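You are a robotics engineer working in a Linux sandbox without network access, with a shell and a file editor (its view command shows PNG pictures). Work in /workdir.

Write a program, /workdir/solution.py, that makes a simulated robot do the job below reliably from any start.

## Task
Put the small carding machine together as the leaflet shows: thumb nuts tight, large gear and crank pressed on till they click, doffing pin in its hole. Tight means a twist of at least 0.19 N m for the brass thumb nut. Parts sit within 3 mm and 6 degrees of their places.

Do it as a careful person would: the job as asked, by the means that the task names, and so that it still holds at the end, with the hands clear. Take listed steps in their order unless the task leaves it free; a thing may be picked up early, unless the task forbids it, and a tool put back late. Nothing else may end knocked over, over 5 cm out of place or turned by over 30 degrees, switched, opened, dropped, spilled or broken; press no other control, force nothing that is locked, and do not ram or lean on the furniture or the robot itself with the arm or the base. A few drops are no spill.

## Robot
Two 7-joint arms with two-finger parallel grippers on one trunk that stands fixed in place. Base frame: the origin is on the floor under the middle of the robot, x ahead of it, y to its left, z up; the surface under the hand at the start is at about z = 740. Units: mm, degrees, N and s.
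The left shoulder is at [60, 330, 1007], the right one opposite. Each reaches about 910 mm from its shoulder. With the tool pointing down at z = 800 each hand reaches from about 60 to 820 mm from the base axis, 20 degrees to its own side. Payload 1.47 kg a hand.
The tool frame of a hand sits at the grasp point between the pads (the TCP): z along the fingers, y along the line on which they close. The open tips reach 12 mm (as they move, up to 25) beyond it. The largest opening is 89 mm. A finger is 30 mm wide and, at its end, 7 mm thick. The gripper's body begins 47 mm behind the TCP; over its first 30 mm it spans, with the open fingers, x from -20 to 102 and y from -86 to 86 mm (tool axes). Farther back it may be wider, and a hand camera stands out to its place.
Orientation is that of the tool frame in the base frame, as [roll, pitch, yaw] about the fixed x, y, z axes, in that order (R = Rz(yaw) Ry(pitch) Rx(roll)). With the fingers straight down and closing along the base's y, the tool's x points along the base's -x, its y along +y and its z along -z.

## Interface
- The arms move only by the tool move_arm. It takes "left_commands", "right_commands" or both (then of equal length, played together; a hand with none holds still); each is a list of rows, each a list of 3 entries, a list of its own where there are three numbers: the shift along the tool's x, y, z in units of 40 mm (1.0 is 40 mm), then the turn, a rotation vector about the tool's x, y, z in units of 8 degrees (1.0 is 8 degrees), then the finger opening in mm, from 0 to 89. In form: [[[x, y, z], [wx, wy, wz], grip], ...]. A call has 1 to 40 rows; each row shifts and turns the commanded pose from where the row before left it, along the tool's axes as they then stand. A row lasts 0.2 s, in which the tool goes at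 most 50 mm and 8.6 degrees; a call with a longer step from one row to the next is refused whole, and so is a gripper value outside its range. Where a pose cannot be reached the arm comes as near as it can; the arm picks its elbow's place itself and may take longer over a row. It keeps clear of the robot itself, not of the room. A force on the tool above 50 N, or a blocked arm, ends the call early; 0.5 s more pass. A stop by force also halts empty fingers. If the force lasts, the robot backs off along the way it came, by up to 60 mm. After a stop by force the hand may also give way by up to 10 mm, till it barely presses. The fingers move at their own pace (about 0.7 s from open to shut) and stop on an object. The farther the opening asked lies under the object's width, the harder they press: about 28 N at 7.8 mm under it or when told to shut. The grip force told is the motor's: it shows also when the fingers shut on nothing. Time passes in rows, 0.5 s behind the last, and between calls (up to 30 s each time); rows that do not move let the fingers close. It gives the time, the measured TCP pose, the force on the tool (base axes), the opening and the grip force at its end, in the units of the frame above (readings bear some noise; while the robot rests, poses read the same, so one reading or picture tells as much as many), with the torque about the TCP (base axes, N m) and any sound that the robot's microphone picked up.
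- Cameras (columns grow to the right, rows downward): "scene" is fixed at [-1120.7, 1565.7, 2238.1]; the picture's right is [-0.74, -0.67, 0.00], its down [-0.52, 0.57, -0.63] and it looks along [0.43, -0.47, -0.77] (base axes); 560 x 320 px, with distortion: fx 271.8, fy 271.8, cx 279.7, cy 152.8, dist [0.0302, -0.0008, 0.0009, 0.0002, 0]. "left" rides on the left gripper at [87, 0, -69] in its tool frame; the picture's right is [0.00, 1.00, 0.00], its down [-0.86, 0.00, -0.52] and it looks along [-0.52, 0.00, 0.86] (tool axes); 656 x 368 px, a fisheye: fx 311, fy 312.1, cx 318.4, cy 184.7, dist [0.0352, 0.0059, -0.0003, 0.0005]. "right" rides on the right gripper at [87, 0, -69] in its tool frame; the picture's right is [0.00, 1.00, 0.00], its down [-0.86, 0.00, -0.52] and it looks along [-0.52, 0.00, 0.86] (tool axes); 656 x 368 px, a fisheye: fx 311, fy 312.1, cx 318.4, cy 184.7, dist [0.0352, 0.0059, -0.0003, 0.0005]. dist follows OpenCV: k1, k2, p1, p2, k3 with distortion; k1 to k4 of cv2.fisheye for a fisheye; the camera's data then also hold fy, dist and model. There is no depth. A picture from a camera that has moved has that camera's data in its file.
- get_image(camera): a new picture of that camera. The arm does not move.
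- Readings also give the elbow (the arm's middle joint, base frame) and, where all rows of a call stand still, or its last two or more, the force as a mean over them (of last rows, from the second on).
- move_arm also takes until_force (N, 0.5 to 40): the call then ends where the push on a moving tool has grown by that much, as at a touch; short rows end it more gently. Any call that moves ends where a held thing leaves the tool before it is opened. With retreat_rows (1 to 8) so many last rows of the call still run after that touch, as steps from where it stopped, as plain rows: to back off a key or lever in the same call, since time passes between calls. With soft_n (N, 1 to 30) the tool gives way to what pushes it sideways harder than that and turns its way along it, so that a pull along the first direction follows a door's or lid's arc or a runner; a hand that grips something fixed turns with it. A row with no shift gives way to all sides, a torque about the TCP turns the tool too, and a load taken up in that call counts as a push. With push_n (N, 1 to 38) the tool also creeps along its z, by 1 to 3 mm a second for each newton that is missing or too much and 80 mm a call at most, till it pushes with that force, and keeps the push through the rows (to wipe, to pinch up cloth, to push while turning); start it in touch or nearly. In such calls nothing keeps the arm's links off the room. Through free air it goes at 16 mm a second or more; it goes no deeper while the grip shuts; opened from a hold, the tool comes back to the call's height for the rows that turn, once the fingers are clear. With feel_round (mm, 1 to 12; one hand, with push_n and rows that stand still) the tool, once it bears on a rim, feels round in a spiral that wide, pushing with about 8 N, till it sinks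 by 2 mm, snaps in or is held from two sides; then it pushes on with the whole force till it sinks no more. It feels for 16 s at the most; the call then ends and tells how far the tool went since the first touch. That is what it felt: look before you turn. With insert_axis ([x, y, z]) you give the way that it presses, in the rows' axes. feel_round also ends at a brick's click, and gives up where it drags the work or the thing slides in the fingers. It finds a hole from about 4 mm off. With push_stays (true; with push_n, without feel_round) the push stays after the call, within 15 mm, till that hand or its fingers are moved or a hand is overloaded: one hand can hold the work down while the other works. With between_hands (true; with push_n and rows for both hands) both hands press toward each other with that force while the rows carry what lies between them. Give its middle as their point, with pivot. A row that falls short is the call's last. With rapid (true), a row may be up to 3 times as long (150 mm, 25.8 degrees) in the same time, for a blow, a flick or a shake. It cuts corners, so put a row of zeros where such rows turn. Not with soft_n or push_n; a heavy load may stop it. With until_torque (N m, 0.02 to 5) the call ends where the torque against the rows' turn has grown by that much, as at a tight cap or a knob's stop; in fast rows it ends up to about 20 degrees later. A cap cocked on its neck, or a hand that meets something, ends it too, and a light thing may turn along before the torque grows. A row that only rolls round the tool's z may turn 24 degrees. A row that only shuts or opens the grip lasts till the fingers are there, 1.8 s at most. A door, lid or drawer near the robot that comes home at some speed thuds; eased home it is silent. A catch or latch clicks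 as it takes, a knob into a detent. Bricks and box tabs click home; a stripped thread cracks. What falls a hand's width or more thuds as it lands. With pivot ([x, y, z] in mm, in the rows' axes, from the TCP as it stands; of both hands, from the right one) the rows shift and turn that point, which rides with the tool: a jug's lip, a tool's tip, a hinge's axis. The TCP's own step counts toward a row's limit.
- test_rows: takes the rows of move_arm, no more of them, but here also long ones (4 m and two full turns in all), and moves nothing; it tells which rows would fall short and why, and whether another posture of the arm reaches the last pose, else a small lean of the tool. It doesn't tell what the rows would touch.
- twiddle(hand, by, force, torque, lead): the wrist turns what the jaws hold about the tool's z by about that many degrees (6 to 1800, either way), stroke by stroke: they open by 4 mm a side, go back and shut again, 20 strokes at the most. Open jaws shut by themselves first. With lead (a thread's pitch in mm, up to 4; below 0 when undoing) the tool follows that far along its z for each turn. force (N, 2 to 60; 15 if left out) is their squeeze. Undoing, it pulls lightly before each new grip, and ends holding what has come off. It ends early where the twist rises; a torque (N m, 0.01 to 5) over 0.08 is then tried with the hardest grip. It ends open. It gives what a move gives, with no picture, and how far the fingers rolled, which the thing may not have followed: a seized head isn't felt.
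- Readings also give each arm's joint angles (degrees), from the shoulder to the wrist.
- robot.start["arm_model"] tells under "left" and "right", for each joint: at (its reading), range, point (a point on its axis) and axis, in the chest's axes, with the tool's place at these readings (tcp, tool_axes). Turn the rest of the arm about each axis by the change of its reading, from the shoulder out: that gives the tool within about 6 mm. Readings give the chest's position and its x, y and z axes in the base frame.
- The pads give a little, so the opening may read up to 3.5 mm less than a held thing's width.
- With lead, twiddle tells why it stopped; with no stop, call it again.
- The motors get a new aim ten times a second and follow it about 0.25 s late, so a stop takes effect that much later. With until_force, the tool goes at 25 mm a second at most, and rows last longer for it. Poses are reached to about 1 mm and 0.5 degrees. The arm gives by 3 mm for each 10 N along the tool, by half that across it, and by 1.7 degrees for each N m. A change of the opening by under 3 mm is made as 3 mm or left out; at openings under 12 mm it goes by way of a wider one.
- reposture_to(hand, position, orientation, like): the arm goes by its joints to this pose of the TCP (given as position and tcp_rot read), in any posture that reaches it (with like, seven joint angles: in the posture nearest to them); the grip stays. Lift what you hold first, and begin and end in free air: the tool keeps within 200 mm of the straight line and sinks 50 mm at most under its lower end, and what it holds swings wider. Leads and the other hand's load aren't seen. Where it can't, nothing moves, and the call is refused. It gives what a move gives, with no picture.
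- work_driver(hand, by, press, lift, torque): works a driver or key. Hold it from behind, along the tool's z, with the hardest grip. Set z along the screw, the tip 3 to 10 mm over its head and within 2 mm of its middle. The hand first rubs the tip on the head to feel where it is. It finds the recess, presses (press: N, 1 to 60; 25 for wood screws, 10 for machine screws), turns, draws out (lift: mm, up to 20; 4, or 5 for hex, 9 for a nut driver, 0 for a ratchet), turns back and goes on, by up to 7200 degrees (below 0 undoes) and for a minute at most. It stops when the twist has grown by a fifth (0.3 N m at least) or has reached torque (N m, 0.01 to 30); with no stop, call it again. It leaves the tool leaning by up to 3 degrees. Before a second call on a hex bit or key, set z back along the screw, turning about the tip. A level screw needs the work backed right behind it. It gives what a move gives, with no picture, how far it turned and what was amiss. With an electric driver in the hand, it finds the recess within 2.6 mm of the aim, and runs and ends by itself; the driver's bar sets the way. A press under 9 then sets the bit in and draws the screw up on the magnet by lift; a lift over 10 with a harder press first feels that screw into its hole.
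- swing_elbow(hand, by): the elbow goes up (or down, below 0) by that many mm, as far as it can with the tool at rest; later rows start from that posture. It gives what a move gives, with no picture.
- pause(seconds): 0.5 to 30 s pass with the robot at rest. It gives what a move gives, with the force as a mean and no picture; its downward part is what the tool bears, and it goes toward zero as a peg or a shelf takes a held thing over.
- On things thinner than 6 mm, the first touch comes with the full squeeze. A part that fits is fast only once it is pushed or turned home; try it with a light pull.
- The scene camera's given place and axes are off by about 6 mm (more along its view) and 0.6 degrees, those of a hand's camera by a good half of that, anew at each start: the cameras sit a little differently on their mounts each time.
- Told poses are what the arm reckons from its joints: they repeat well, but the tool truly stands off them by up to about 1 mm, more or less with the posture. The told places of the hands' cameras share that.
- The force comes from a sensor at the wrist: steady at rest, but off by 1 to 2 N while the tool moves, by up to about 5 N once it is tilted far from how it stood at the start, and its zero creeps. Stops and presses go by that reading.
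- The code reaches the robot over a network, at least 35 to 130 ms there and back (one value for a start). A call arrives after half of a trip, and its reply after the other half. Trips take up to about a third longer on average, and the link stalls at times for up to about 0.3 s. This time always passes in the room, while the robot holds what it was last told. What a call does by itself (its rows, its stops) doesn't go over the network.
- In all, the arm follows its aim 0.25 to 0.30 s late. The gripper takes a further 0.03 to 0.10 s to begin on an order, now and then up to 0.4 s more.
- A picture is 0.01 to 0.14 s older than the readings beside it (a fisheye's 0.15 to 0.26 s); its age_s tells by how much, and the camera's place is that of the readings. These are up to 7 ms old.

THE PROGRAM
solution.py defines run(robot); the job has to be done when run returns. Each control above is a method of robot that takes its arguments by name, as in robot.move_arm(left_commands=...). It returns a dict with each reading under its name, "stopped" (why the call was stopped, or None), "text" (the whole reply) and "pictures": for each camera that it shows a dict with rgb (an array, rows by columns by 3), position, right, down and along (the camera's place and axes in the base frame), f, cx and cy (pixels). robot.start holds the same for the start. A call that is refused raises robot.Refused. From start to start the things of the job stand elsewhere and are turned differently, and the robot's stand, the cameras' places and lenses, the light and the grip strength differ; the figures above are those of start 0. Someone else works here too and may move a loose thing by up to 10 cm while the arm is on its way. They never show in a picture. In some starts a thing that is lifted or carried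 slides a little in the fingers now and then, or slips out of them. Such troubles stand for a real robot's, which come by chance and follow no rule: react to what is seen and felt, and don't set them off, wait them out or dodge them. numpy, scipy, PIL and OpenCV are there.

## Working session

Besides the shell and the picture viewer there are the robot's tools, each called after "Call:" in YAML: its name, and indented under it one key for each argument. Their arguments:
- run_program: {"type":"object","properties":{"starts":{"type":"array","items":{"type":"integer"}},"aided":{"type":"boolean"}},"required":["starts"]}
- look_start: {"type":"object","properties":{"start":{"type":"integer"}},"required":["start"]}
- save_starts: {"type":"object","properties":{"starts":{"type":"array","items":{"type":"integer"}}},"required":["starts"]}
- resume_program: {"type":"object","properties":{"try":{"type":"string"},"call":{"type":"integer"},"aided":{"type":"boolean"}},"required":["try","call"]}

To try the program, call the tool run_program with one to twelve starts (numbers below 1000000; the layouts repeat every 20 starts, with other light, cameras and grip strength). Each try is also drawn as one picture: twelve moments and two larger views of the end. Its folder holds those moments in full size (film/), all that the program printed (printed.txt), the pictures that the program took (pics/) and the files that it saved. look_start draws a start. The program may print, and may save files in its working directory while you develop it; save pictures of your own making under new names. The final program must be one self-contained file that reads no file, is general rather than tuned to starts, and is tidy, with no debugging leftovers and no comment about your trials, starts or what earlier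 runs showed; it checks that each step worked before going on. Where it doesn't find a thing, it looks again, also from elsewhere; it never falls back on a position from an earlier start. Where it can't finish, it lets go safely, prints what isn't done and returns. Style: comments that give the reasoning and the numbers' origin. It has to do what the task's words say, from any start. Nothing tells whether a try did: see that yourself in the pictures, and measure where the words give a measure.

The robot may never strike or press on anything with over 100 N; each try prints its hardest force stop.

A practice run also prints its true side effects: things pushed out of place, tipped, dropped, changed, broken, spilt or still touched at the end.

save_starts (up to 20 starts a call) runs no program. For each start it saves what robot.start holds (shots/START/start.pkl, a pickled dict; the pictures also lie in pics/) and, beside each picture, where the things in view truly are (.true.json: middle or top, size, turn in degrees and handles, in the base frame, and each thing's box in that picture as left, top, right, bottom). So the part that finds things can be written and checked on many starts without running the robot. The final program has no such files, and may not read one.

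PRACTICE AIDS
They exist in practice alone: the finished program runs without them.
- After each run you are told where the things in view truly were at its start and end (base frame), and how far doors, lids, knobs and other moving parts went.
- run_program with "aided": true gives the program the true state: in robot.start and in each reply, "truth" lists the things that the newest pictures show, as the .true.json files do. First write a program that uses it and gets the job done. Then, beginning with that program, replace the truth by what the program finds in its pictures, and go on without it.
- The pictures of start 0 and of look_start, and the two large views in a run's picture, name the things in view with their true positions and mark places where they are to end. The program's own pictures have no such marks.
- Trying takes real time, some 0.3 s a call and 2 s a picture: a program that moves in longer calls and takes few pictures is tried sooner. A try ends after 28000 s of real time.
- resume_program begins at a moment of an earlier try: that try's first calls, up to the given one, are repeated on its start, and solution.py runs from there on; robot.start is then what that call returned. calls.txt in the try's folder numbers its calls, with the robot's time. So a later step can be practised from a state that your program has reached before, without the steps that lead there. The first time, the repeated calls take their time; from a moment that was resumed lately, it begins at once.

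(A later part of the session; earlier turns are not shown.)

```bash
cd /workdir && cat src/65_looking.py src/45_grasps.py
```

```text
# ----------------------------------------------------------------------------
# Looking: the survey, and closer looks at single things.
# ----------------------------------------------------------------------------

# Views of the left hand, as (x, y, yaw); the right one's are their mirror images. They look from all
# sides, which a camera's calibration needs. Those of a tray are from its middle.
OVERVIEW, OVERVIEW_Z = [(380, 250, 45), (480, 130, 90), (620, 240, 180), (480, 330, 270), (380, 300, 315)], 1130
TRAY_VIEWS = [(-30, 40, 270), (50, 0, 180), (-30, -70, 90), (-70, -20, 40)]
WIDE_HEIGHT, CLOSE_HEIGHT = 210, 70  # of the tool over what is looked at: all of the frame, or one part
TABLE_CORNERS = np.array([(150, -900), (1000, 900)])
GEAR_TRAY = {"drum", "roller", "small gear", "large gear", "crank"}  # packed in the right tray
FRAME_FLOORS = (30, 53, 88)  # heights at which what falls may stay: on a bar, in the pan, on the walls
LIKELY = 0.75  # the share of a kind's sure worth from which a thing is taken to be there


class Inspector(Bench):
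    def visit(self, arm, goal):
        pace = 1 if not arm.held or arm.load < 2 else 0.4  # a heavy part is near the limit of the pads' friction
        arm.go(*self.route(arm, goal), step=45 * pace, spin=8 * pace)
        arm.raise_elbow()

    def park(self, arm):
        """High up over its own side, where the other arm can pass below."""
        spot = down(300, 380 * arm.outward, 1250, 180)
        if gap(arm.T, spot)[0] > 10:
            self.visit(arm, spot)

    def engage(self, arm):
        self.park(self.arms[self.arms[0] is arm])

    def view(self, arm, point, yaw, height):
        self.visit(arm, self.viewpoint(arm, point, yaw, height))
        return arm.look()

    def views(self, arm, point, height, turns):
        """Pictures of a point, with the hand turned by so much from its easiest yaw; the nearest first."""
        easy = arm.easy_yaw(point)
        order = -1 if wrap(heading(-arm.T[:3, 0]) - easy) > 0 else 1
        return [self.view(arm, point, easy + angle, height) for angle in turns[::order]]

    def overview(self, arm):
        pictures = []
        for x, y, yaw in OVERVIEW:
            arm.go(down(x, y * arm.outward, OVERVIEW_Z, yaw * arm.outward))
            pictures.append(arm.look())
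        arm.go(down(360, 330 * arm.outward, OVERVIEW_Z, 180))
        arm.tint = table_tint(pictures)
        for picture in pictures:
            picture.tint = arm.tint
        return pictures

    def survey(self):
        """Find the trays, the frame and the room, calibrate the cameras on them, and find the parts."""
        for arm in self.arms:
            arm.straighten(down(400, 300 * arm.outward, OVERVIEW_Z, 180))
        shots = {arm: self.overview(arm) for arm in self.arms}
        overview = sum(shots.values(), [])
        trays = sorted(search(KINDS["tray"], 2, overview, *TABLE_CORNERS, []), key=lambda tray: -tray.T[1, 3])
        if len(trays) < 2:
            raise Trouble("the trays were not found")
        for arm, tray in zip(self.arms, trays):
            arm.mount = calibrate(shots[arm], [tray], [], 1)
        frames = search(KINDS["frame"], 1, overview, *TABLE_CORNERS, trays)
        if not frames:
            raise Trouble("the frame was not found")
        self.frame, self.trays, self.things = frames[0], trays, frames + trays
        self.room = Room(overview, self.things)
        for arm, tray in zip(self.arms, trays):
            self.engage(arm)
            shots[arm] += [self.view(arm, self.frame.T[:3, 3], 270 * arm.outward, 270)] + self.tray_views(arm, tray)
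            for searches in 1, 0:
                arm.mount = calibrate(shots[arm], [tray, self.frame], self.things, searches)
            self.frame_known_to = arm
        self.find_parts(shots)

    def tray_views(self, arm, tray):
        return [self.view(arm, tray.T[:3, 3] + (x, y * arm.outward, 0), yaw * arm.outward, WIDE_HEIGHT)
                for x, y, yaw in TRAY_VIEWS]

    def find_parts(self, shots):
        """Find all loose parts anew in each arm's pictures: round the tray they were packed in, else anywhere."""
        self.things = [thing for thing in self.things if thing.seat is not None or thing in (self.frame, *self.trays)]
        for everywhere in False, True:
            for name, kind in KINDS.items():
                count = kind.count - sum(thing.kind is kind for thing in self.things)
                if count:
                    side = name in GEAR_TRAY
                    pictures, middle = shots[self.arms[side]], self.trays[side].T[:2, 3]
                    where = (sum(shots.values(), []), self.room.low, self.room.high) if everywhere else (
                        pictures, middle - 260, middle + 260)
                    self.things += [thing for thing in search(kind, count, *where, self.things)
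                                    if thing.worth > LIKELY * kind.sure]

    def survey_again(self):
        shots = {}
        for arm, tray in zip(self.arms, self.trays):
            self.engage(arm)
            self.visit(arm, down(400, 300 * arm.outward, OVERVIEW_Z, 180))
            shots[arm] = (self.overview(arm) + self.views(arm, self.frame.T[:3, 3], WIDE_HEIGHT, (-85, 85))
                          + self.tray_views(arm, tray))
        self.fit_frame(self.arms[1], shots[self.arms[1]])
        self.find_parts(shots)

    def fit_frame(self, arm, pictures):
        """Fit the frame where it was; else search it round there, and at last allow for its lying on
        something. Tells whether it was found."""
        frame, others = self.frame, self.others(self.frame)
        flat = np.array([5, 5, 0, 0, 0, 2])
        for searching, slack in (False, flat), (True, flat), (False, flat + (0, 0, 6, 2, 2, 0)):
            middle = frame.T[:2, 3]
            for found in search(frame.kind, 1, pictures, middle - 150, middle + 150, self.trays) if searching else ():
                self.move_frame(found.T)
            for _ in range(2):
                self.move_frame(fit(FRAME, frame.T, pictures, slack, others=others))
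            frame.worth = worth(frame.kind, frame.T, pictures, others)
            if frame.worth > frame.kind.sure:
                self.frame_known_to = arm
                return True
        return False

    def sight_frame(self, arm):
        """The arms' told poses differ by up to 2 mm, so each finds the frame for itself. Opposite
        views cancel what error is left in the camera's place."""
        if self.frame_known_to is not arm:
            self.engage(arm)
            pictures = self.views(arm, self.frame.T[:3, 3], WIDE_HEIGHT, (-85, 85))
            if not self.fit_frame(arm, pictures) and not self.fit_frame(
                    arm, pictures + self.views(arm, self.frame.T[:3, 3], 330, (-110, 0, 110))):
                raise Trouble("the frame was not found")

    def refit(self, thing, pictures, around=0):
        """Fit a loose thing where it was; if that is in doubt, search it so far round there. Tells
        whether it was found."""
        kind, others, middle = thing.kind, self.others(thing), thing.middle[:2]
        T = settle(kind, thing.T, pictures, others)
        best = Thing(kind.shape, T, kind, worth(kind, T, pictures, others))
        if around and (best.worth < kind.sure or angle_between(T[2, :3], kind.rests[0][2, :3]) > 60):
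            best, = search(kind, 1, pictures, middle - around, middle + around, others, [best])
        if around and best.worth < kind.sure and self.frame.shape.distance(
                apply(inverse(self.frame.T), [thing.middle]))[0] < around:
            best, = search(kind, 1, pictures, middle - around, middle + around, others, [best], FRAME_FLOORS)
        if best.worth < LIKELY * kind.sure:
            return False
        thing.T, thing.worth = kind.levelled(best.T), best.worth
        return True

    def look_round(self, arm, thing):
        """Seek a thing that has been moved or has fallen; tells whether it was found."""
        return self.refit(thing, self.views(arm, thing.middle * (1, 1, 0) + TABLE * Z, WIDE_HEIGHT, (-100, 0, 100)), 170)

    def examine(self, arm, thing):
        """Close pictures that show a thing where it is now known to lie; none if it is gone."""
        for _ in range(2):
            middle = thing.middle
            pictures = self.views(arm, middle, CLOSE_HEIGHT + thing.top - middle[2] + 0.3 * thing.shape.radius, (-35, 35))
            if self.refit(thing, pictures, 30):
                return pictures
            if not self.look_round(arm, thing):
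                break
        return None
# ----------------------------------------------------------------------------
# How the parts can be held, and where they go.
# ----------------------------------------------------------------------------

# T: the tool in the part's frame; width: the part's between the pads; cost: how much worse it is
# than the best one; final: whether the part can be built in when held so; put: the tool in the frame
# of the part's goal as it lets go.
Grasp = collections.namedtuple("Grasp", "T width cost final put", defaults=[None])


def grasps(point, across, toward, width, depth, final=(), spins=(0, 180), slides=(0, -9, 9), cost=0, pitches=None):
    """Grasps of a point, with the pads closing across and the fingers pointing toward, their tips so
    deep beyond it. They may be spun about the fingers' direction, pitched about the closing line and
    slid along the pads' width. final lists the pitches fit for building in, the best first."""
    start = pose(point, np.array([np.cross(across, toward), across, toward]).T)
    best = final[0] if final else 0
    return [Grasp(start @ turn(Z, spin) @ turn(Y, pitch) @ shift(slide, 0, depth - finger_tip(width)), width,
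                  cost + min(abs(pitch - best), 60) / 15 + abs(slide) / 5, pitch in final)
            for spin in spins for pitch in pitches or {*final, *range(-180, 180, 15)} for slide in slides]


def by_the_shaft(at, rolls, pitch, final=False):
    """Grasps across a shaft, rolled about it from upright and with the hand leaning off the part's body."""
    return [grasp for roll in rolls for spin, lean in ((0, pitch * np.sign(at)), (180, -pitch * np.sign(at)))
            for grasp in grasps((0, 0, at), apply(turn(Z, roll), X), apply(turn(Z, roll), -Y), 7.6 if at > 0 else 8.8, 9,
                                [lean] * final, [spin], [0], min(abs(abs(roll) - abs(rolls[0])) / 3, 5), [lean])]


def across_the_rail(at, roll):
    R = turn(X, roll)
    return grasps((at, 0, 6), apply(R, Y), apply(R, -Z), np.abs(apply(R, Y)) @ (0, 17.6, 12), 3, slides=[0],
                  cost=abs(at) / 40 + (roll % 90 > 0), pitches=[0, 180])


def by_the_corner(height, width, pitches, final=()):
    """Slanting grasps of a round thing that lies low, with the pads' corners just past its middle."""
    return grasps((0, 0, height), Y, -Z, width, 1, final, ROUND, (-9, 9), 2, pitches)


ROUND = range(0, 360, 15)
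SLANTS = (-45, 45, -60, 60)  # for posts and pin that lie: they can't be stood on the table to be gripped anew
HUB_PITCHES = (-10, -15, -20)  # keep the wrist off the table while a gear goes on sideways
GRASPS = {
    "block": grasps((0, 0, 15), Y, -Z, 24.8, 5, [0], pitches=[0]) + grasps((0, 0, 11), Y, -Z, 24.8, -1, cost=1)
    + grasps((0, 0, 11), X, -Z, 31.8, 2, cost=1) + grasps((0, 0, 11), Z, Y, 22, 0, cost=1),
    "pan": grasps((-47.6, 0, 24), X, -Z, 2.8, 10, [0]),
    # The drum is wider than the hand opens. Its 0.4 N m would twist its shaft between upright pads, which
    # hold 0.3 N m by friction; with the hand rolled, most of it bears on their faces instead.
    "drum": by_the_shaft(93, (65, -65, 60, -60, 55, -55, 50, -50), 12, True) + by_the_shaft(93, (50, -50, 35, -35), 0)
    + by_the_shaft(-66, (50, -50, 35, -35), 0),
    # Next to the drum there is no room for fingers round the roller.
    "roller": by_the_shaft(91, (15, -15, 20, -20, 10, -10, 0, 30, -30, 45, -45), 0, True)
    + by_the_shaft(-66, (0, 20, -20, 40, -40), 0) + grasps((0, 0, 0), X, -Y, 42.9, 8, pitches=[0, -30, 30]),
    "rail": [grasp for x in (-27, 27) for grasp in grasps((x, 0, 9), Y, -Z, 17.6, 3, [0], slides=[0])]
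    + [grasp for x in (-90, -60, 0, 60, 90) for roll in (0, -20, 20, 90) for grasp in across_the_rail(x, roll)],
    "nut": grasps((0, 0, 12.3), Y, -Z, 26, 4.3, [0], ROUND, pitches=range(-90, 91, 15))
    + by_the_corner(12.3, 26, (135, -135, 150, -150)),
    "small gear": grasps((0, 0, 14.5), Y, -Z, 21.2, 3.1, HUB_PITCHES, ROUND, [0])
    + grasps((0, 0, 5), Y, -Z, 37, 2.5, spins=range(0, 360, 30), cost=2),
    "large gear": grasps((0, 0, 20), Y, -Z, 25.4, 8, HUB_PITCHES, ROUND, [0])
    + [grasp for rim in (turn(Z, angle) for angle in ROUND)
       for grasp in grasps(apply(rim, (50, 0, 4)), Z, apply(rim, -X), 8, 8, slides=[0], cost=2, pitches=[0])],
    "crank": grasps((0, 0, 10), Y, -Z, 23.6, 4.5, HUB_PITCHES, (0, -30, 30), [0])
    + grasps((0, 0, 7.9), Z, Y, 15.8, 2, pitches=[0, 180], cost=1)
    + grasps((52, 0, 42), Y, -Z, 16, 4, spins=range(0, 360, 30), cost=1),
    "post": grasps((0, 0, 52), Y, -Z, 13.8, 6, (0, -15, 15), ROUND) + by_the_corner(48, 13.8, SLANTS, SLANTS),
    "brush": grasps((0, 0, 19.5), X, -Z, 22, 5.5, [0], slides=(0, -15, 15))
    + grasps((0, 0, 19.5), X, Z, 22, 2, cost=2, pitches=[0]) + grasps((0, 0, 13), Z, X, 26, 3, cost=2, pitches=(0, 180)),
    "pin": grasps((0, 0, 98), Y, -Z, 16.5, 7, (0, -15, 15), ROUND) + by_the_corner(98, 16.5, SLANTS, SLANTS)}
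# Pairs of grasps that have the frame's middle between them: by its end bars, or by its walls.
FRAME_GRASPS = [pair for one, other in [
    [((-147.3, 0, 44), X, 24.7), ((148, 0, 27), X, 20)],
    *[[((near, y, 76), Y, 17.8), ((far, -y, 76), Y, 17.8)] for near, far in ((-125, 115), (-70, 95)) for y in (-WALL_Y, WALL_Y)]]
    for pair in itertools.product(*[grasps(point, across, -Z, width, 7, slides=[0], pitches=[0])
                                    for point, across, width in (one, other)])]

# T: the part's place in the frame; way: the direction it comes from; lead: how far out it may first
# touch; stop: how far out it is let go; push: the force that takes it home, if it is felt in.
Seat = collections.namedtuple("Seat", "name T lead stop push way", defaults=(0, 0, Z))
SIDES = (-WALL_Y, WALL_Y)
ALONG_SHAFT = turn(X, 90)
HANGING = ALONG_SHAFT @ turn(Z, -90)
CLICKING = ("large gear", "crank")
# In the leaflet's order.
SEATS = [
    *[Seat("block", shift(x, y, 62.2), 22, push=10) for x in (DRUM_X, ROLLER_X) for y in SIDES],
    Seat("pan", shift(-97, 0, 50.2), 35),
    Seat("drum", shift(DRUM_X, 0, SHAFT_Z) @ ALONG_SHAFT, 60),
    Seat("roller", shift(ROLLER_X, 0, SHAFT_Z) @ ALONG_SHAFT, 30),
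    # The roller is in the inner finger's way, so a rail slides the last bit down its studs by itself.
    *[Seat("rail", shift(20.5, y, WALL_TOP), 21, stop=11) for y in SIDES],
    # The thread takes a nut 3 mm down its stud.
    *[Seat("nut", shift(x, y, RAIL_TOP), 9, stop=5.8, push=5) for x, y in zip(STUDS_X * 2, SIDES + SIDES[::-1])],
    Seat("small gear", shift(DRUM_X, -75, SHAFT_Z) @ HANGING, 33, push=12, way=-Y),
    Seat("large gear", shift(ROLLER_X, -75, SHAFT_Z) @ HANGING, 18, push=20, way=-Y),
    Seat("crank", shift(DRUM_X, -93, SHAFT_Z) @ HANGING, 15, push=20, way=-Y),
    *[Seat("post", shift(DRUM_X, y, RAIL_TOP - 10.5), 10.5, push=8) for y in SIDES],
    Seat("brush", shift(DRUM_X, 0, 132.8), 10),
    Seat("pin", shift(PIN_X, WALL_Y, 28), 56, push=6)]
```

```bash
cd /workdir && cat src/70_job.py
```

```text
# ----------------------------------------------------------------------------
# The job.
# ----------------------------------------------------------------------------

ATTEMPTS = 10  # for each step, counting the moves that only lay a part anew
REPEATS = 3  # of one and the same trouble
SEATED = 2.0  # mm short of its seat at which a part counts as home; the task allows 3
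CLICK_TRAVEL = 6  # the same for a part that is yet to be pressed over its catch
TIGHT = 0.25  # N m: a third over what the task asks, and within what the fingers' friction gives
# Offsets along the frame's x and y at which a part that meets an edge is tried again: across the
# walls while it is still high, and all round once it is low enough for its grooves or studs.
LOW = 14
HIGH_HOPS = np.array([(0, y) for y in (1.5, -1.5, 3, -3, 4.5, -4.5)])
LOW_HOPS = np.array([(r * np.cos(a), r * np.sin(a)) for r, n in ((1.1, 6), (2.1, 10)) for a in np.arange(n) * 2 * np.pi / n])


class Assembler(Inspector):
    placed = None  # the part that is in its seat but not yet checked, and the move that brought it
    bracing = False

    def close_on(self, arm, thing, grasp):
        """From the standoff, go gently to a grasp and close the fingers on the thing."""
        T = thing.T @ grasp.T
        self.failed.append((arm, T))
        arm.go(T @ shift(0, 0, -22), step=12)
        if arm.creep(T, 5, 4) and gap(arm.T, T)[0] > 2:
            raise Trouble(f"the fingers met something on their way to the {thing.kind.name}")
        # The pads centre the thing between them; along them, it stays where it lay.
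        x, _, z = (inverse(arm.T) @ T)[:3, 3]
        arm.jaws(0)
        if not -3.5 < arm.width - grasp.width < 3 or arm.width < 1:
            raise Trouble(f"the fingers did not close on the {thing.kind.name}")
        self.failed.pop()
        arm.held, arm.grasp, arm.hold, arm.origin = thing, grasp, shift(x, 0, z) @ inverse(grasp.T), thing.T
        arm.way_out = Z

    def let_go(self, arm):
        arm.held = None
        arm.jaws(release_width(arm.grasp))
        arm.back_off(-STANDOFF * arm.T[:3, 2])

    def together(self, paths, **options):
        """Move hands at once, each through its poses; gives the reason if they were stopped."""
        rows = {f"{arm.side}_commands": arm.rows_through(poses) for arm, poses in paths.items()}
        reply = self.robot.move_arm(**rows, **options)
        for arm in paths:
            arm.read(reply)
        return reply["stopped"]

    def carry_frame(self, places, force):
        """Both hands make the frame's own moves from wherever they are, so they don't work against each other."""
        for first in range(0, len(places) - 1, 40):
            start, *rest = places[first:first + 41]
            stopped = self.together({arm: [F @ inverse(start) @ arm.T for F in rest] for arm in self.arms}, until_force=force)
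            if stopped:
                raise Trouble(f"the frame did not get through: {stopped}")

    def lower_frame(self):
        flat = standing(*self.frame.T[:2, 3], TABLE, heading(self.frame.T[:3, 0]))
        drops = {arm: (arm.T - flat @ inverse(arm.hold))[2, 3] + 1.5 for arm in self.arms if arm.held}
        self.together({arm: [moved(arm.T, -Z * drop * k / 10) for k in range(1, 11)] for arm, drop in drops.items()},
                      until_force=18)
        for arm in drops:
            self.let_go(arm)
        self.move_frame(flat)

    def place_frame(self):
        """Bring the frame to where it is built on. It weighs 18 N, which is more than one hand may carry."""
        def stands_at(goal):
            return np.less(gap(goal, self.frame.T), (15, 6)).all() and self.frame.T[2, 3] < TABLE + 1.5

        self.sight_frame(self.frame_known_to or self.arms[0])
        goal = self.frame_place()
        if stands_at(goal):
            return True
        path, pair = self.plan_carry(goal)
        for arm in self.arms:
            self.park(arm)
        for arm, grasp in zip(self.arms, pair):
            arm.grip = grasp.width + FRAME_SPARE
            self.visit(arm, self.frame.T @ grasp.T @ shift(0, 0, -60))
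            self.check_frame(arm.look())
        self.frame_known_to, start = None, self.frame.T
        for arm, grasp in zip(self.arms, pair):
            self.close_on(arm, self.frame, grasp)
        self.carry_frame([between(start, path[0], k / 8) for k in range(9)], 25)
        self.carry_frame(path, 18)
        self.lower_frame()
        self.sight_frame(self.arms[0])
        return stands_at(goal)

    def check_frame(self, picture):
        if agreement(FRAME, self.frame.T, [picture], self.others(self.frame)) < 0.25:
            self.frame_known_to = None
            raise Trouble("the frame is not where it was")

    def choose(self, seat):
        """The loose part that is easiest to bring to this seat, and the arm for it."""
        if not self.loose(seat.name):
            self.survey_again()
        if not self.loose(seat.name):
            raise Trouble(f"no {seat.name} was found")
        plans = {thing: self.plan_direct(thing, seat) for thing in self.loose(seat.name)}
        thing = min(plans, key=lambda thing: plans[thing][1] - 5 * thing.worth)
        move, cost = plans[thing]
        return thing, move.arm if cost < REGRASP_COST + 3 else self.arms[int(thing.middle[1] < 0)]

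    def fetch(self, seat):
        """Pick up a part for this seat; gives the move that it is held for."""
        thing, arm = self.choose(seat)
        for _ in range(3):
            self.sight_frame(arm)
            pictures = self.examine(arm, thing)
            if not pictures:
                self.things.remove(thing)
                raise Trouble(f"the {seat.name} is gone")
            move, _ = self.plan_next(thing, seat)
            if move is None:
                raise Trouble(f"no way was found to grip the {seat.name}")
            if move.arm is arm:
                break
            arm = move.arm
        else:
            self.sight_frame(arm)
            pictures = []
        before = thing.T
        arm.grip = move.opening
        self.visit(arm, thing.T @ move.grasp.T @ shift(0, 0, -STANDOFF))
        picture = arm.look()
        if (not self.refit(thing, pictures + [picture]) or thing.kind.deviation(thing.T, before)[0] > 4
                or worth(thing.kind, thing.T, [picture], self.others(thing)) < 0.5 * thing.kind.sure):
            raise Trouble(f"the {seat.name} is not where it was")
        unladen = arm.force[2]
        self.close_on(arm, thing, move.grasp)
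        if arm.creep(moved(arm.T, 35 * Z), 15, 5):
            arm.check_grip()
            raise Trouble(f"the {seat.name} is stuck")
        arm.load, arm.snapped = np.clip(unladen - arm.force[2], 0, 5), False
        return move

    def check_hold(self, arm):
        """Look how the part sits in the fingers; gives the picture. It can turn about the closing line and
        slide along the pads as well, but the more a fit has of that, the more clearly better it has to be."""
        thing, picture = arm.held, arm.look()
        pivot = arm.T @ shift(0, 0, finger_tip(arm.width) - 5)
        fits = [fit(thing.shape, thing.T, [picture], np.array([slide, 0.2, slide, 0.2, swivel, 0.2]), pivot,
                    searches=int(swivel > 1)) for slide, swivel in ((0.5, 0.4), (0.5, 6), (3, 5))]
        scores = [agreement(thing.shape, T, [picture], within=2) for T in fits]
        if max(scores) < 0.42:
            raise Trouble(f"the {thing.kind.name} has shifted in the fingers")
        thing.T = fits[np.argmax(np.subtract(scores, (0, 0.06, 0.12)))]
        arm.hold = inverse(arm.T) @ thing.T
        picture.blinds.append(Thing(thing.shape, thing.T))
        return picture

    def lay_down(self, move):
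        arm, thing, T = move.arm, move.arm.held, move.goal @ move.grasp.put
        self.visit(arm, moved(T, 35 * Z))
        arm.creep(moved(T, -5 * Z), 3 + arm.load)
        self.let_go(arm)
        thing.T = move.goal

    def put_back(self, arm):
        """The part may have swung round in the fingers, so all the way is gone by feel."""
        arm.creep(moved(arm.T, 40 * arm.way_out), 15, 5)
        arm.way_out, goal = Z, arm.origin @ inverse(arm.hold)
        above = moved(goal, Z * max(35, (arm.T - goal)[2, 3]))
        if arm.play(arm.rows(self.route(arm, above), 20, 5), until_force=8):
            raise Trouble(f"the {arm.held.kind.name} met something on its way back")
        arm.creep(moved(goal, -10 * Z), 4 + arm.load, 5)
        self.let_go(arm)

    def brace(self, seat):
        """Set the left fingers against the far wall, in line with the push."""
        left = self.arms[0]
        left.grip = 50
        options = [self.frame.T @ down(seat.T[0, 3], 99, 88.5, yaw) for yaw in (90, -90)]
        T, _ = cheapest([(self.strain(left, T), T) for T in options],
                        lambda T: tightness(self.hand_room(left, T, left.grip, self.things)))
        if T is None:
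            raise Trouble("there is no room to hold the frame")
        self.visit(left, T)
        self.bracing = True
        if not left.creep(moved(T, -20 * self.frame.T[:3, 1]), 3, 1.5):
            raise Trouble("the frame is not where it was")

    def unbrace(self):
        """The left arm gives under the push, so the frame may have slid by some mm."""
        self.bracing, self.frame_known_to = False, None
        self.arms[0].back_off(14 * self.frame.T[:3, 1])
        self.park(self.arms[0])

    def feel_in(self, arm, seat):
        way = self.frame.T[:3, :3] @ seat.way
        arm.play(arm.still(3), push_n=seat.push, feel_round=3, insert_axis=(-way @ arm.T[:3, :3]).tolist())

    def insert(self, seat, move):
        """Bring the held part to its seat, as far as it is to be brought in the fingers."""
        arm = move.arm
        local, lead = inverse(self.frame.T) @ move.goal, seat.lead - seat.stop
        way = self.frame.T[:3, :3] @ seat.way
        home = CLICK_TRAVEL if seat.name in CLICKING else SEATED

        def tool(out, x=0, y=0):
            return moved(self.frame.T @ shift(x, y) @ local, way * out) @ inverse(arm.hold)

        def short():
            return (arm.T - tool(0))[:3, 3] @ way

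        def press(*hop):
            """Till a part is low, nothing should take its weight."""
            if short() < LOW + 6 or not arm.creep(tool(LOW - 2, *hop), 3.5, 2):
                arm.creep(tool(-1.5, *hop), 4 + arm.load * way[2], 2)

        def hop_about(hops, low, high):
            """Gives the hop that was tried last, if any."""
            last = np.zeros(2)
            for hop in hops:
                if low < short() < high:
                    arm.go(tool(short() + 3, *hop), step=1.5)
                    press(*hop)
                    last = hop
            return last

        self.visit(arm, tool(lead + HOVER))
        arm.way_out = way
        for _ in range(2):
            self.check_frame(self.check_hold(arm))
            if self.strain(arm, tool(0)) == NEVER or self.hand_room(
                    arm, tool(0), release_width(arm.grasp), self.others(arm.held)) < -1:
                raise Trouble(f"the {seat.name} has shifted in the fingers")
            arm.go(tool(lead + 6), step=6)
            press()
            if not seat.push:
                hop_about(LOW_HOPS + hop_about(HIGH_HOPS, LOW, lead + 4), SEATED, min(LOW, lead + 4))
            elif SEATED < short() < lead + 4 or seat.name in CLICKING:
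                self.feel_in(arm, seat)
            arm.check_grip()
            if short() <= home:
                arm.held.seat, self.placed = pose(-seat.way * seat.stop) @ local, (arm.held, move)
                return
            arm.back_off(way * (lead + HOVER - short()))
        raise Trouble(f"the {seat.name} did not go in")

    def tighten(self, arm):
        """The thread's pitch is 1 mm, a nut takes some six turns, and a call's 20 strokes make over two."""
        arm.held = None
        for _ in range(4):
            stopped = arm.read(arm.robot.twiddle(hand=arm.side, by=1800, lead=1.0, torque=TIGHT))
            arm.grip = arm.width
            if stopped:
                break
        arm.back_off(-STANDOFF * arm.T[:3, 2])
        return "torque asked" in (stopped or "")

    def press_home(self, arm, thing):
        """The pads' friction may not carry the whole push, so press on the hub's end with the shut fingers.
        A push fit takes up to 35 N."""
        axis, face = thing.T[:3, 2], apply(thing.T, (0, 0, thing.shape.holes[:, 3].max()))
        arm.jaws(0)
        edge = apply(arm.T, (15 * np.sign(-axis @ arm.T[:3, 0]), 0, finger_tip(0)))
        T = moved(arm.T, face - edge)
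        arm.go(moved(T, 10 * axis), step=6)
        arm.creep(moved(T, -15 * axis), 4, 2)
        arm.play(arm.still(8), push_n=38)
        if not arm.snapped:
            arm.back_off(10 * axis)
            arm.creep(moved(arm.T, -45 * axis), 40, 1.5)
        arm.back_off(45 * axis)

    def fasten(self, seat):
        """Finish with the part that the fingers hold in its seat."""
        thing, (arm, *_) = self.placed
        if seat.name == "nut":
            thing.fast = self.tighten(arm)
            return
        self.let_go(arm)
        if seat.name in CLICKING and not arm.snapped:
            self.press_home(arm, thing)
        thing.fast = arm.snapped or seat.name not in CLICKING
        if self.bracing:
            self.unbrace()

    def take_hold_again(self, seat):
        thing, move = self.placed
        if seat.way[1]:
            self.brace(seat)
        move.arm.grip = release_width(move.grasp) + 2
        self.visit(move.arm, thing.T @ move.grasp.T @ shift(0, 0, -STANDOFF))
        self.close_on(move.arm, thing, move.grasp)
        if seat.push:
            self.feel_in(move.arm, seat)

    def inspect(self, seat):
        """Look at the placed part; tells whether it is home and fast. It was felt to be in its seat, so a
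        fit elsewhere has to be clearly better. A part that is not even on its way in is a loose thing again."""
        thing, (arm, *_) = self.placed
        self.sight_frame(arm)
        kind, others, way = thing.kind, self.others(thing), self.frame.T[:3, :3] @ seat.way
        thing.T = self.frame.T @ thing.seat
        pictures = self.views(arm, thing.middle, CLOSE_HEIGHT + 0.5 * kind.shape.radius + 20, (-35, 35))
        if seat.name == "crank":  # it swings with the drum
            thing.T = fit(CRANK, thing.T, pictures, np.array([0, 0, 0, 0, 0, 12]), thing.T, others)
            thing.seat = inverse(self.frame.T) @ thing.T
        near = fit(kind.shape, thing.T, pictures, np.array([0.7, 0.7, 0.5, 0.5, 0.5, 0.5]), others=others, searches=0)
        far = settle(kind, thing.T, pictures, others)
        worths = [worth(kind, T, pictures, others) for T in (near, far)]
        found = far if worths[1] > worths[0] + 0.08 else near
        out = (apply(found, kind.shape.middle) - thing.middle) @ way
        in_line = max(worths) > 0.15 and np.less(kind.deviation(found, moved(thing.T, out * way)), (4.5, 8)).all()
        if in_line and out < 2.5 and thing.fast:
            self.placed = None
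            return True
        if in_line and seat.push:
            thing.T = moved(thing.T, max(out, 0) * way)
            return False
        thing.T, thing.seat, self.placed = found, None, None
        raise Trouble(f"the {seat.name} does not sit right")

    def build(self, seat):
        """One try at a step; tells whether it is done."""
        if self.placed is None:
            move = self.fetch(seat)
            if not move.grasp.final:
                self.lay_down(move)
                return False
            if seat.way[1]:
                self.brace(seat)
            self.insert(seat, move)
        elif self.inspect(seat):
            return True
        else:
            self.take_hold_again(seat)
        self.fasten(seat)
        return self.inspect(seat)

    def recover(self):
        """Put back what the hands still hold, draw them clear, and look for what has slipped out."""
        self.frame_known_to, slipped = None, []
        if self.bracing:
            self.unbrace()
        for arm in self.arms:
            if arm.held and (arm.empty or arm.held.seat is not None):
                slipped += [(arm, arm.held)] * (arm.held is not self.frame and arm.held.seat is None)
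                arm.held = None
        if any(arm.held is self.frame for arm in self.arms):
            self.lower_frame()
        for arm in self.arms:
            if arm.held:
                self.put_back(arm)
            elif self.travel_room(arm, arm.T) < TRAVEL_ROOM:
                arm.jaws(max(arm.grip, arm.width + 6, 12))
                arm.creep(arm.T @ shift(0, 0, -STANDOFF), 10, 5)
        for arm, thing in slipped:
            thing.T = standing(*thing.middle[:2], TABLE) @ thing.kind.rests[0]
            self.engage(arm)
            if not self.look_round(arm, thing):
                self.things.remove(thing)

    def attempt(self, step):
        """Try a step till it is done."""
        troubles, troubled = collections.Counter(), False
        for _ in range(ATTEMPTS):
            try:
                if troubled:
                    self.recover()
                troubled = False
                if step():
                    return
            except (Trouble, self.robot.Refused) as trouble:
                troubles[str(trouble)] += 1
                if troubles[str(trouble)] == REPEATS:
                    raise
                print(f"Trying again, as {trouble}.")
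                troubled = True
        raise Trouble("it was tried too often")


def run(robot):
    job = Assembler(robot)
    steps = [("frame", job.place_frame)] + [(seat.name, functools.partial(job.build, seat)) for seat in SEATS]
    try:
        job.survey()
        while steps:
            job.attempt(steps[0][1])
            steps.pop(0)
        print("The carding machine is put together.")
    except (Trouble, robot.Refused) as trouble:
        print(f"Stopped, as {trouble}. Not done: {', '.join(name for name, _ in steps)}.")
    with contextlib.suppress(Trouble, robot.Refused):
        job.recover()
    for arm in job.arms:
        with contextlib.suppress(Trouble, robot.Refused):
            job.park(arm)
```

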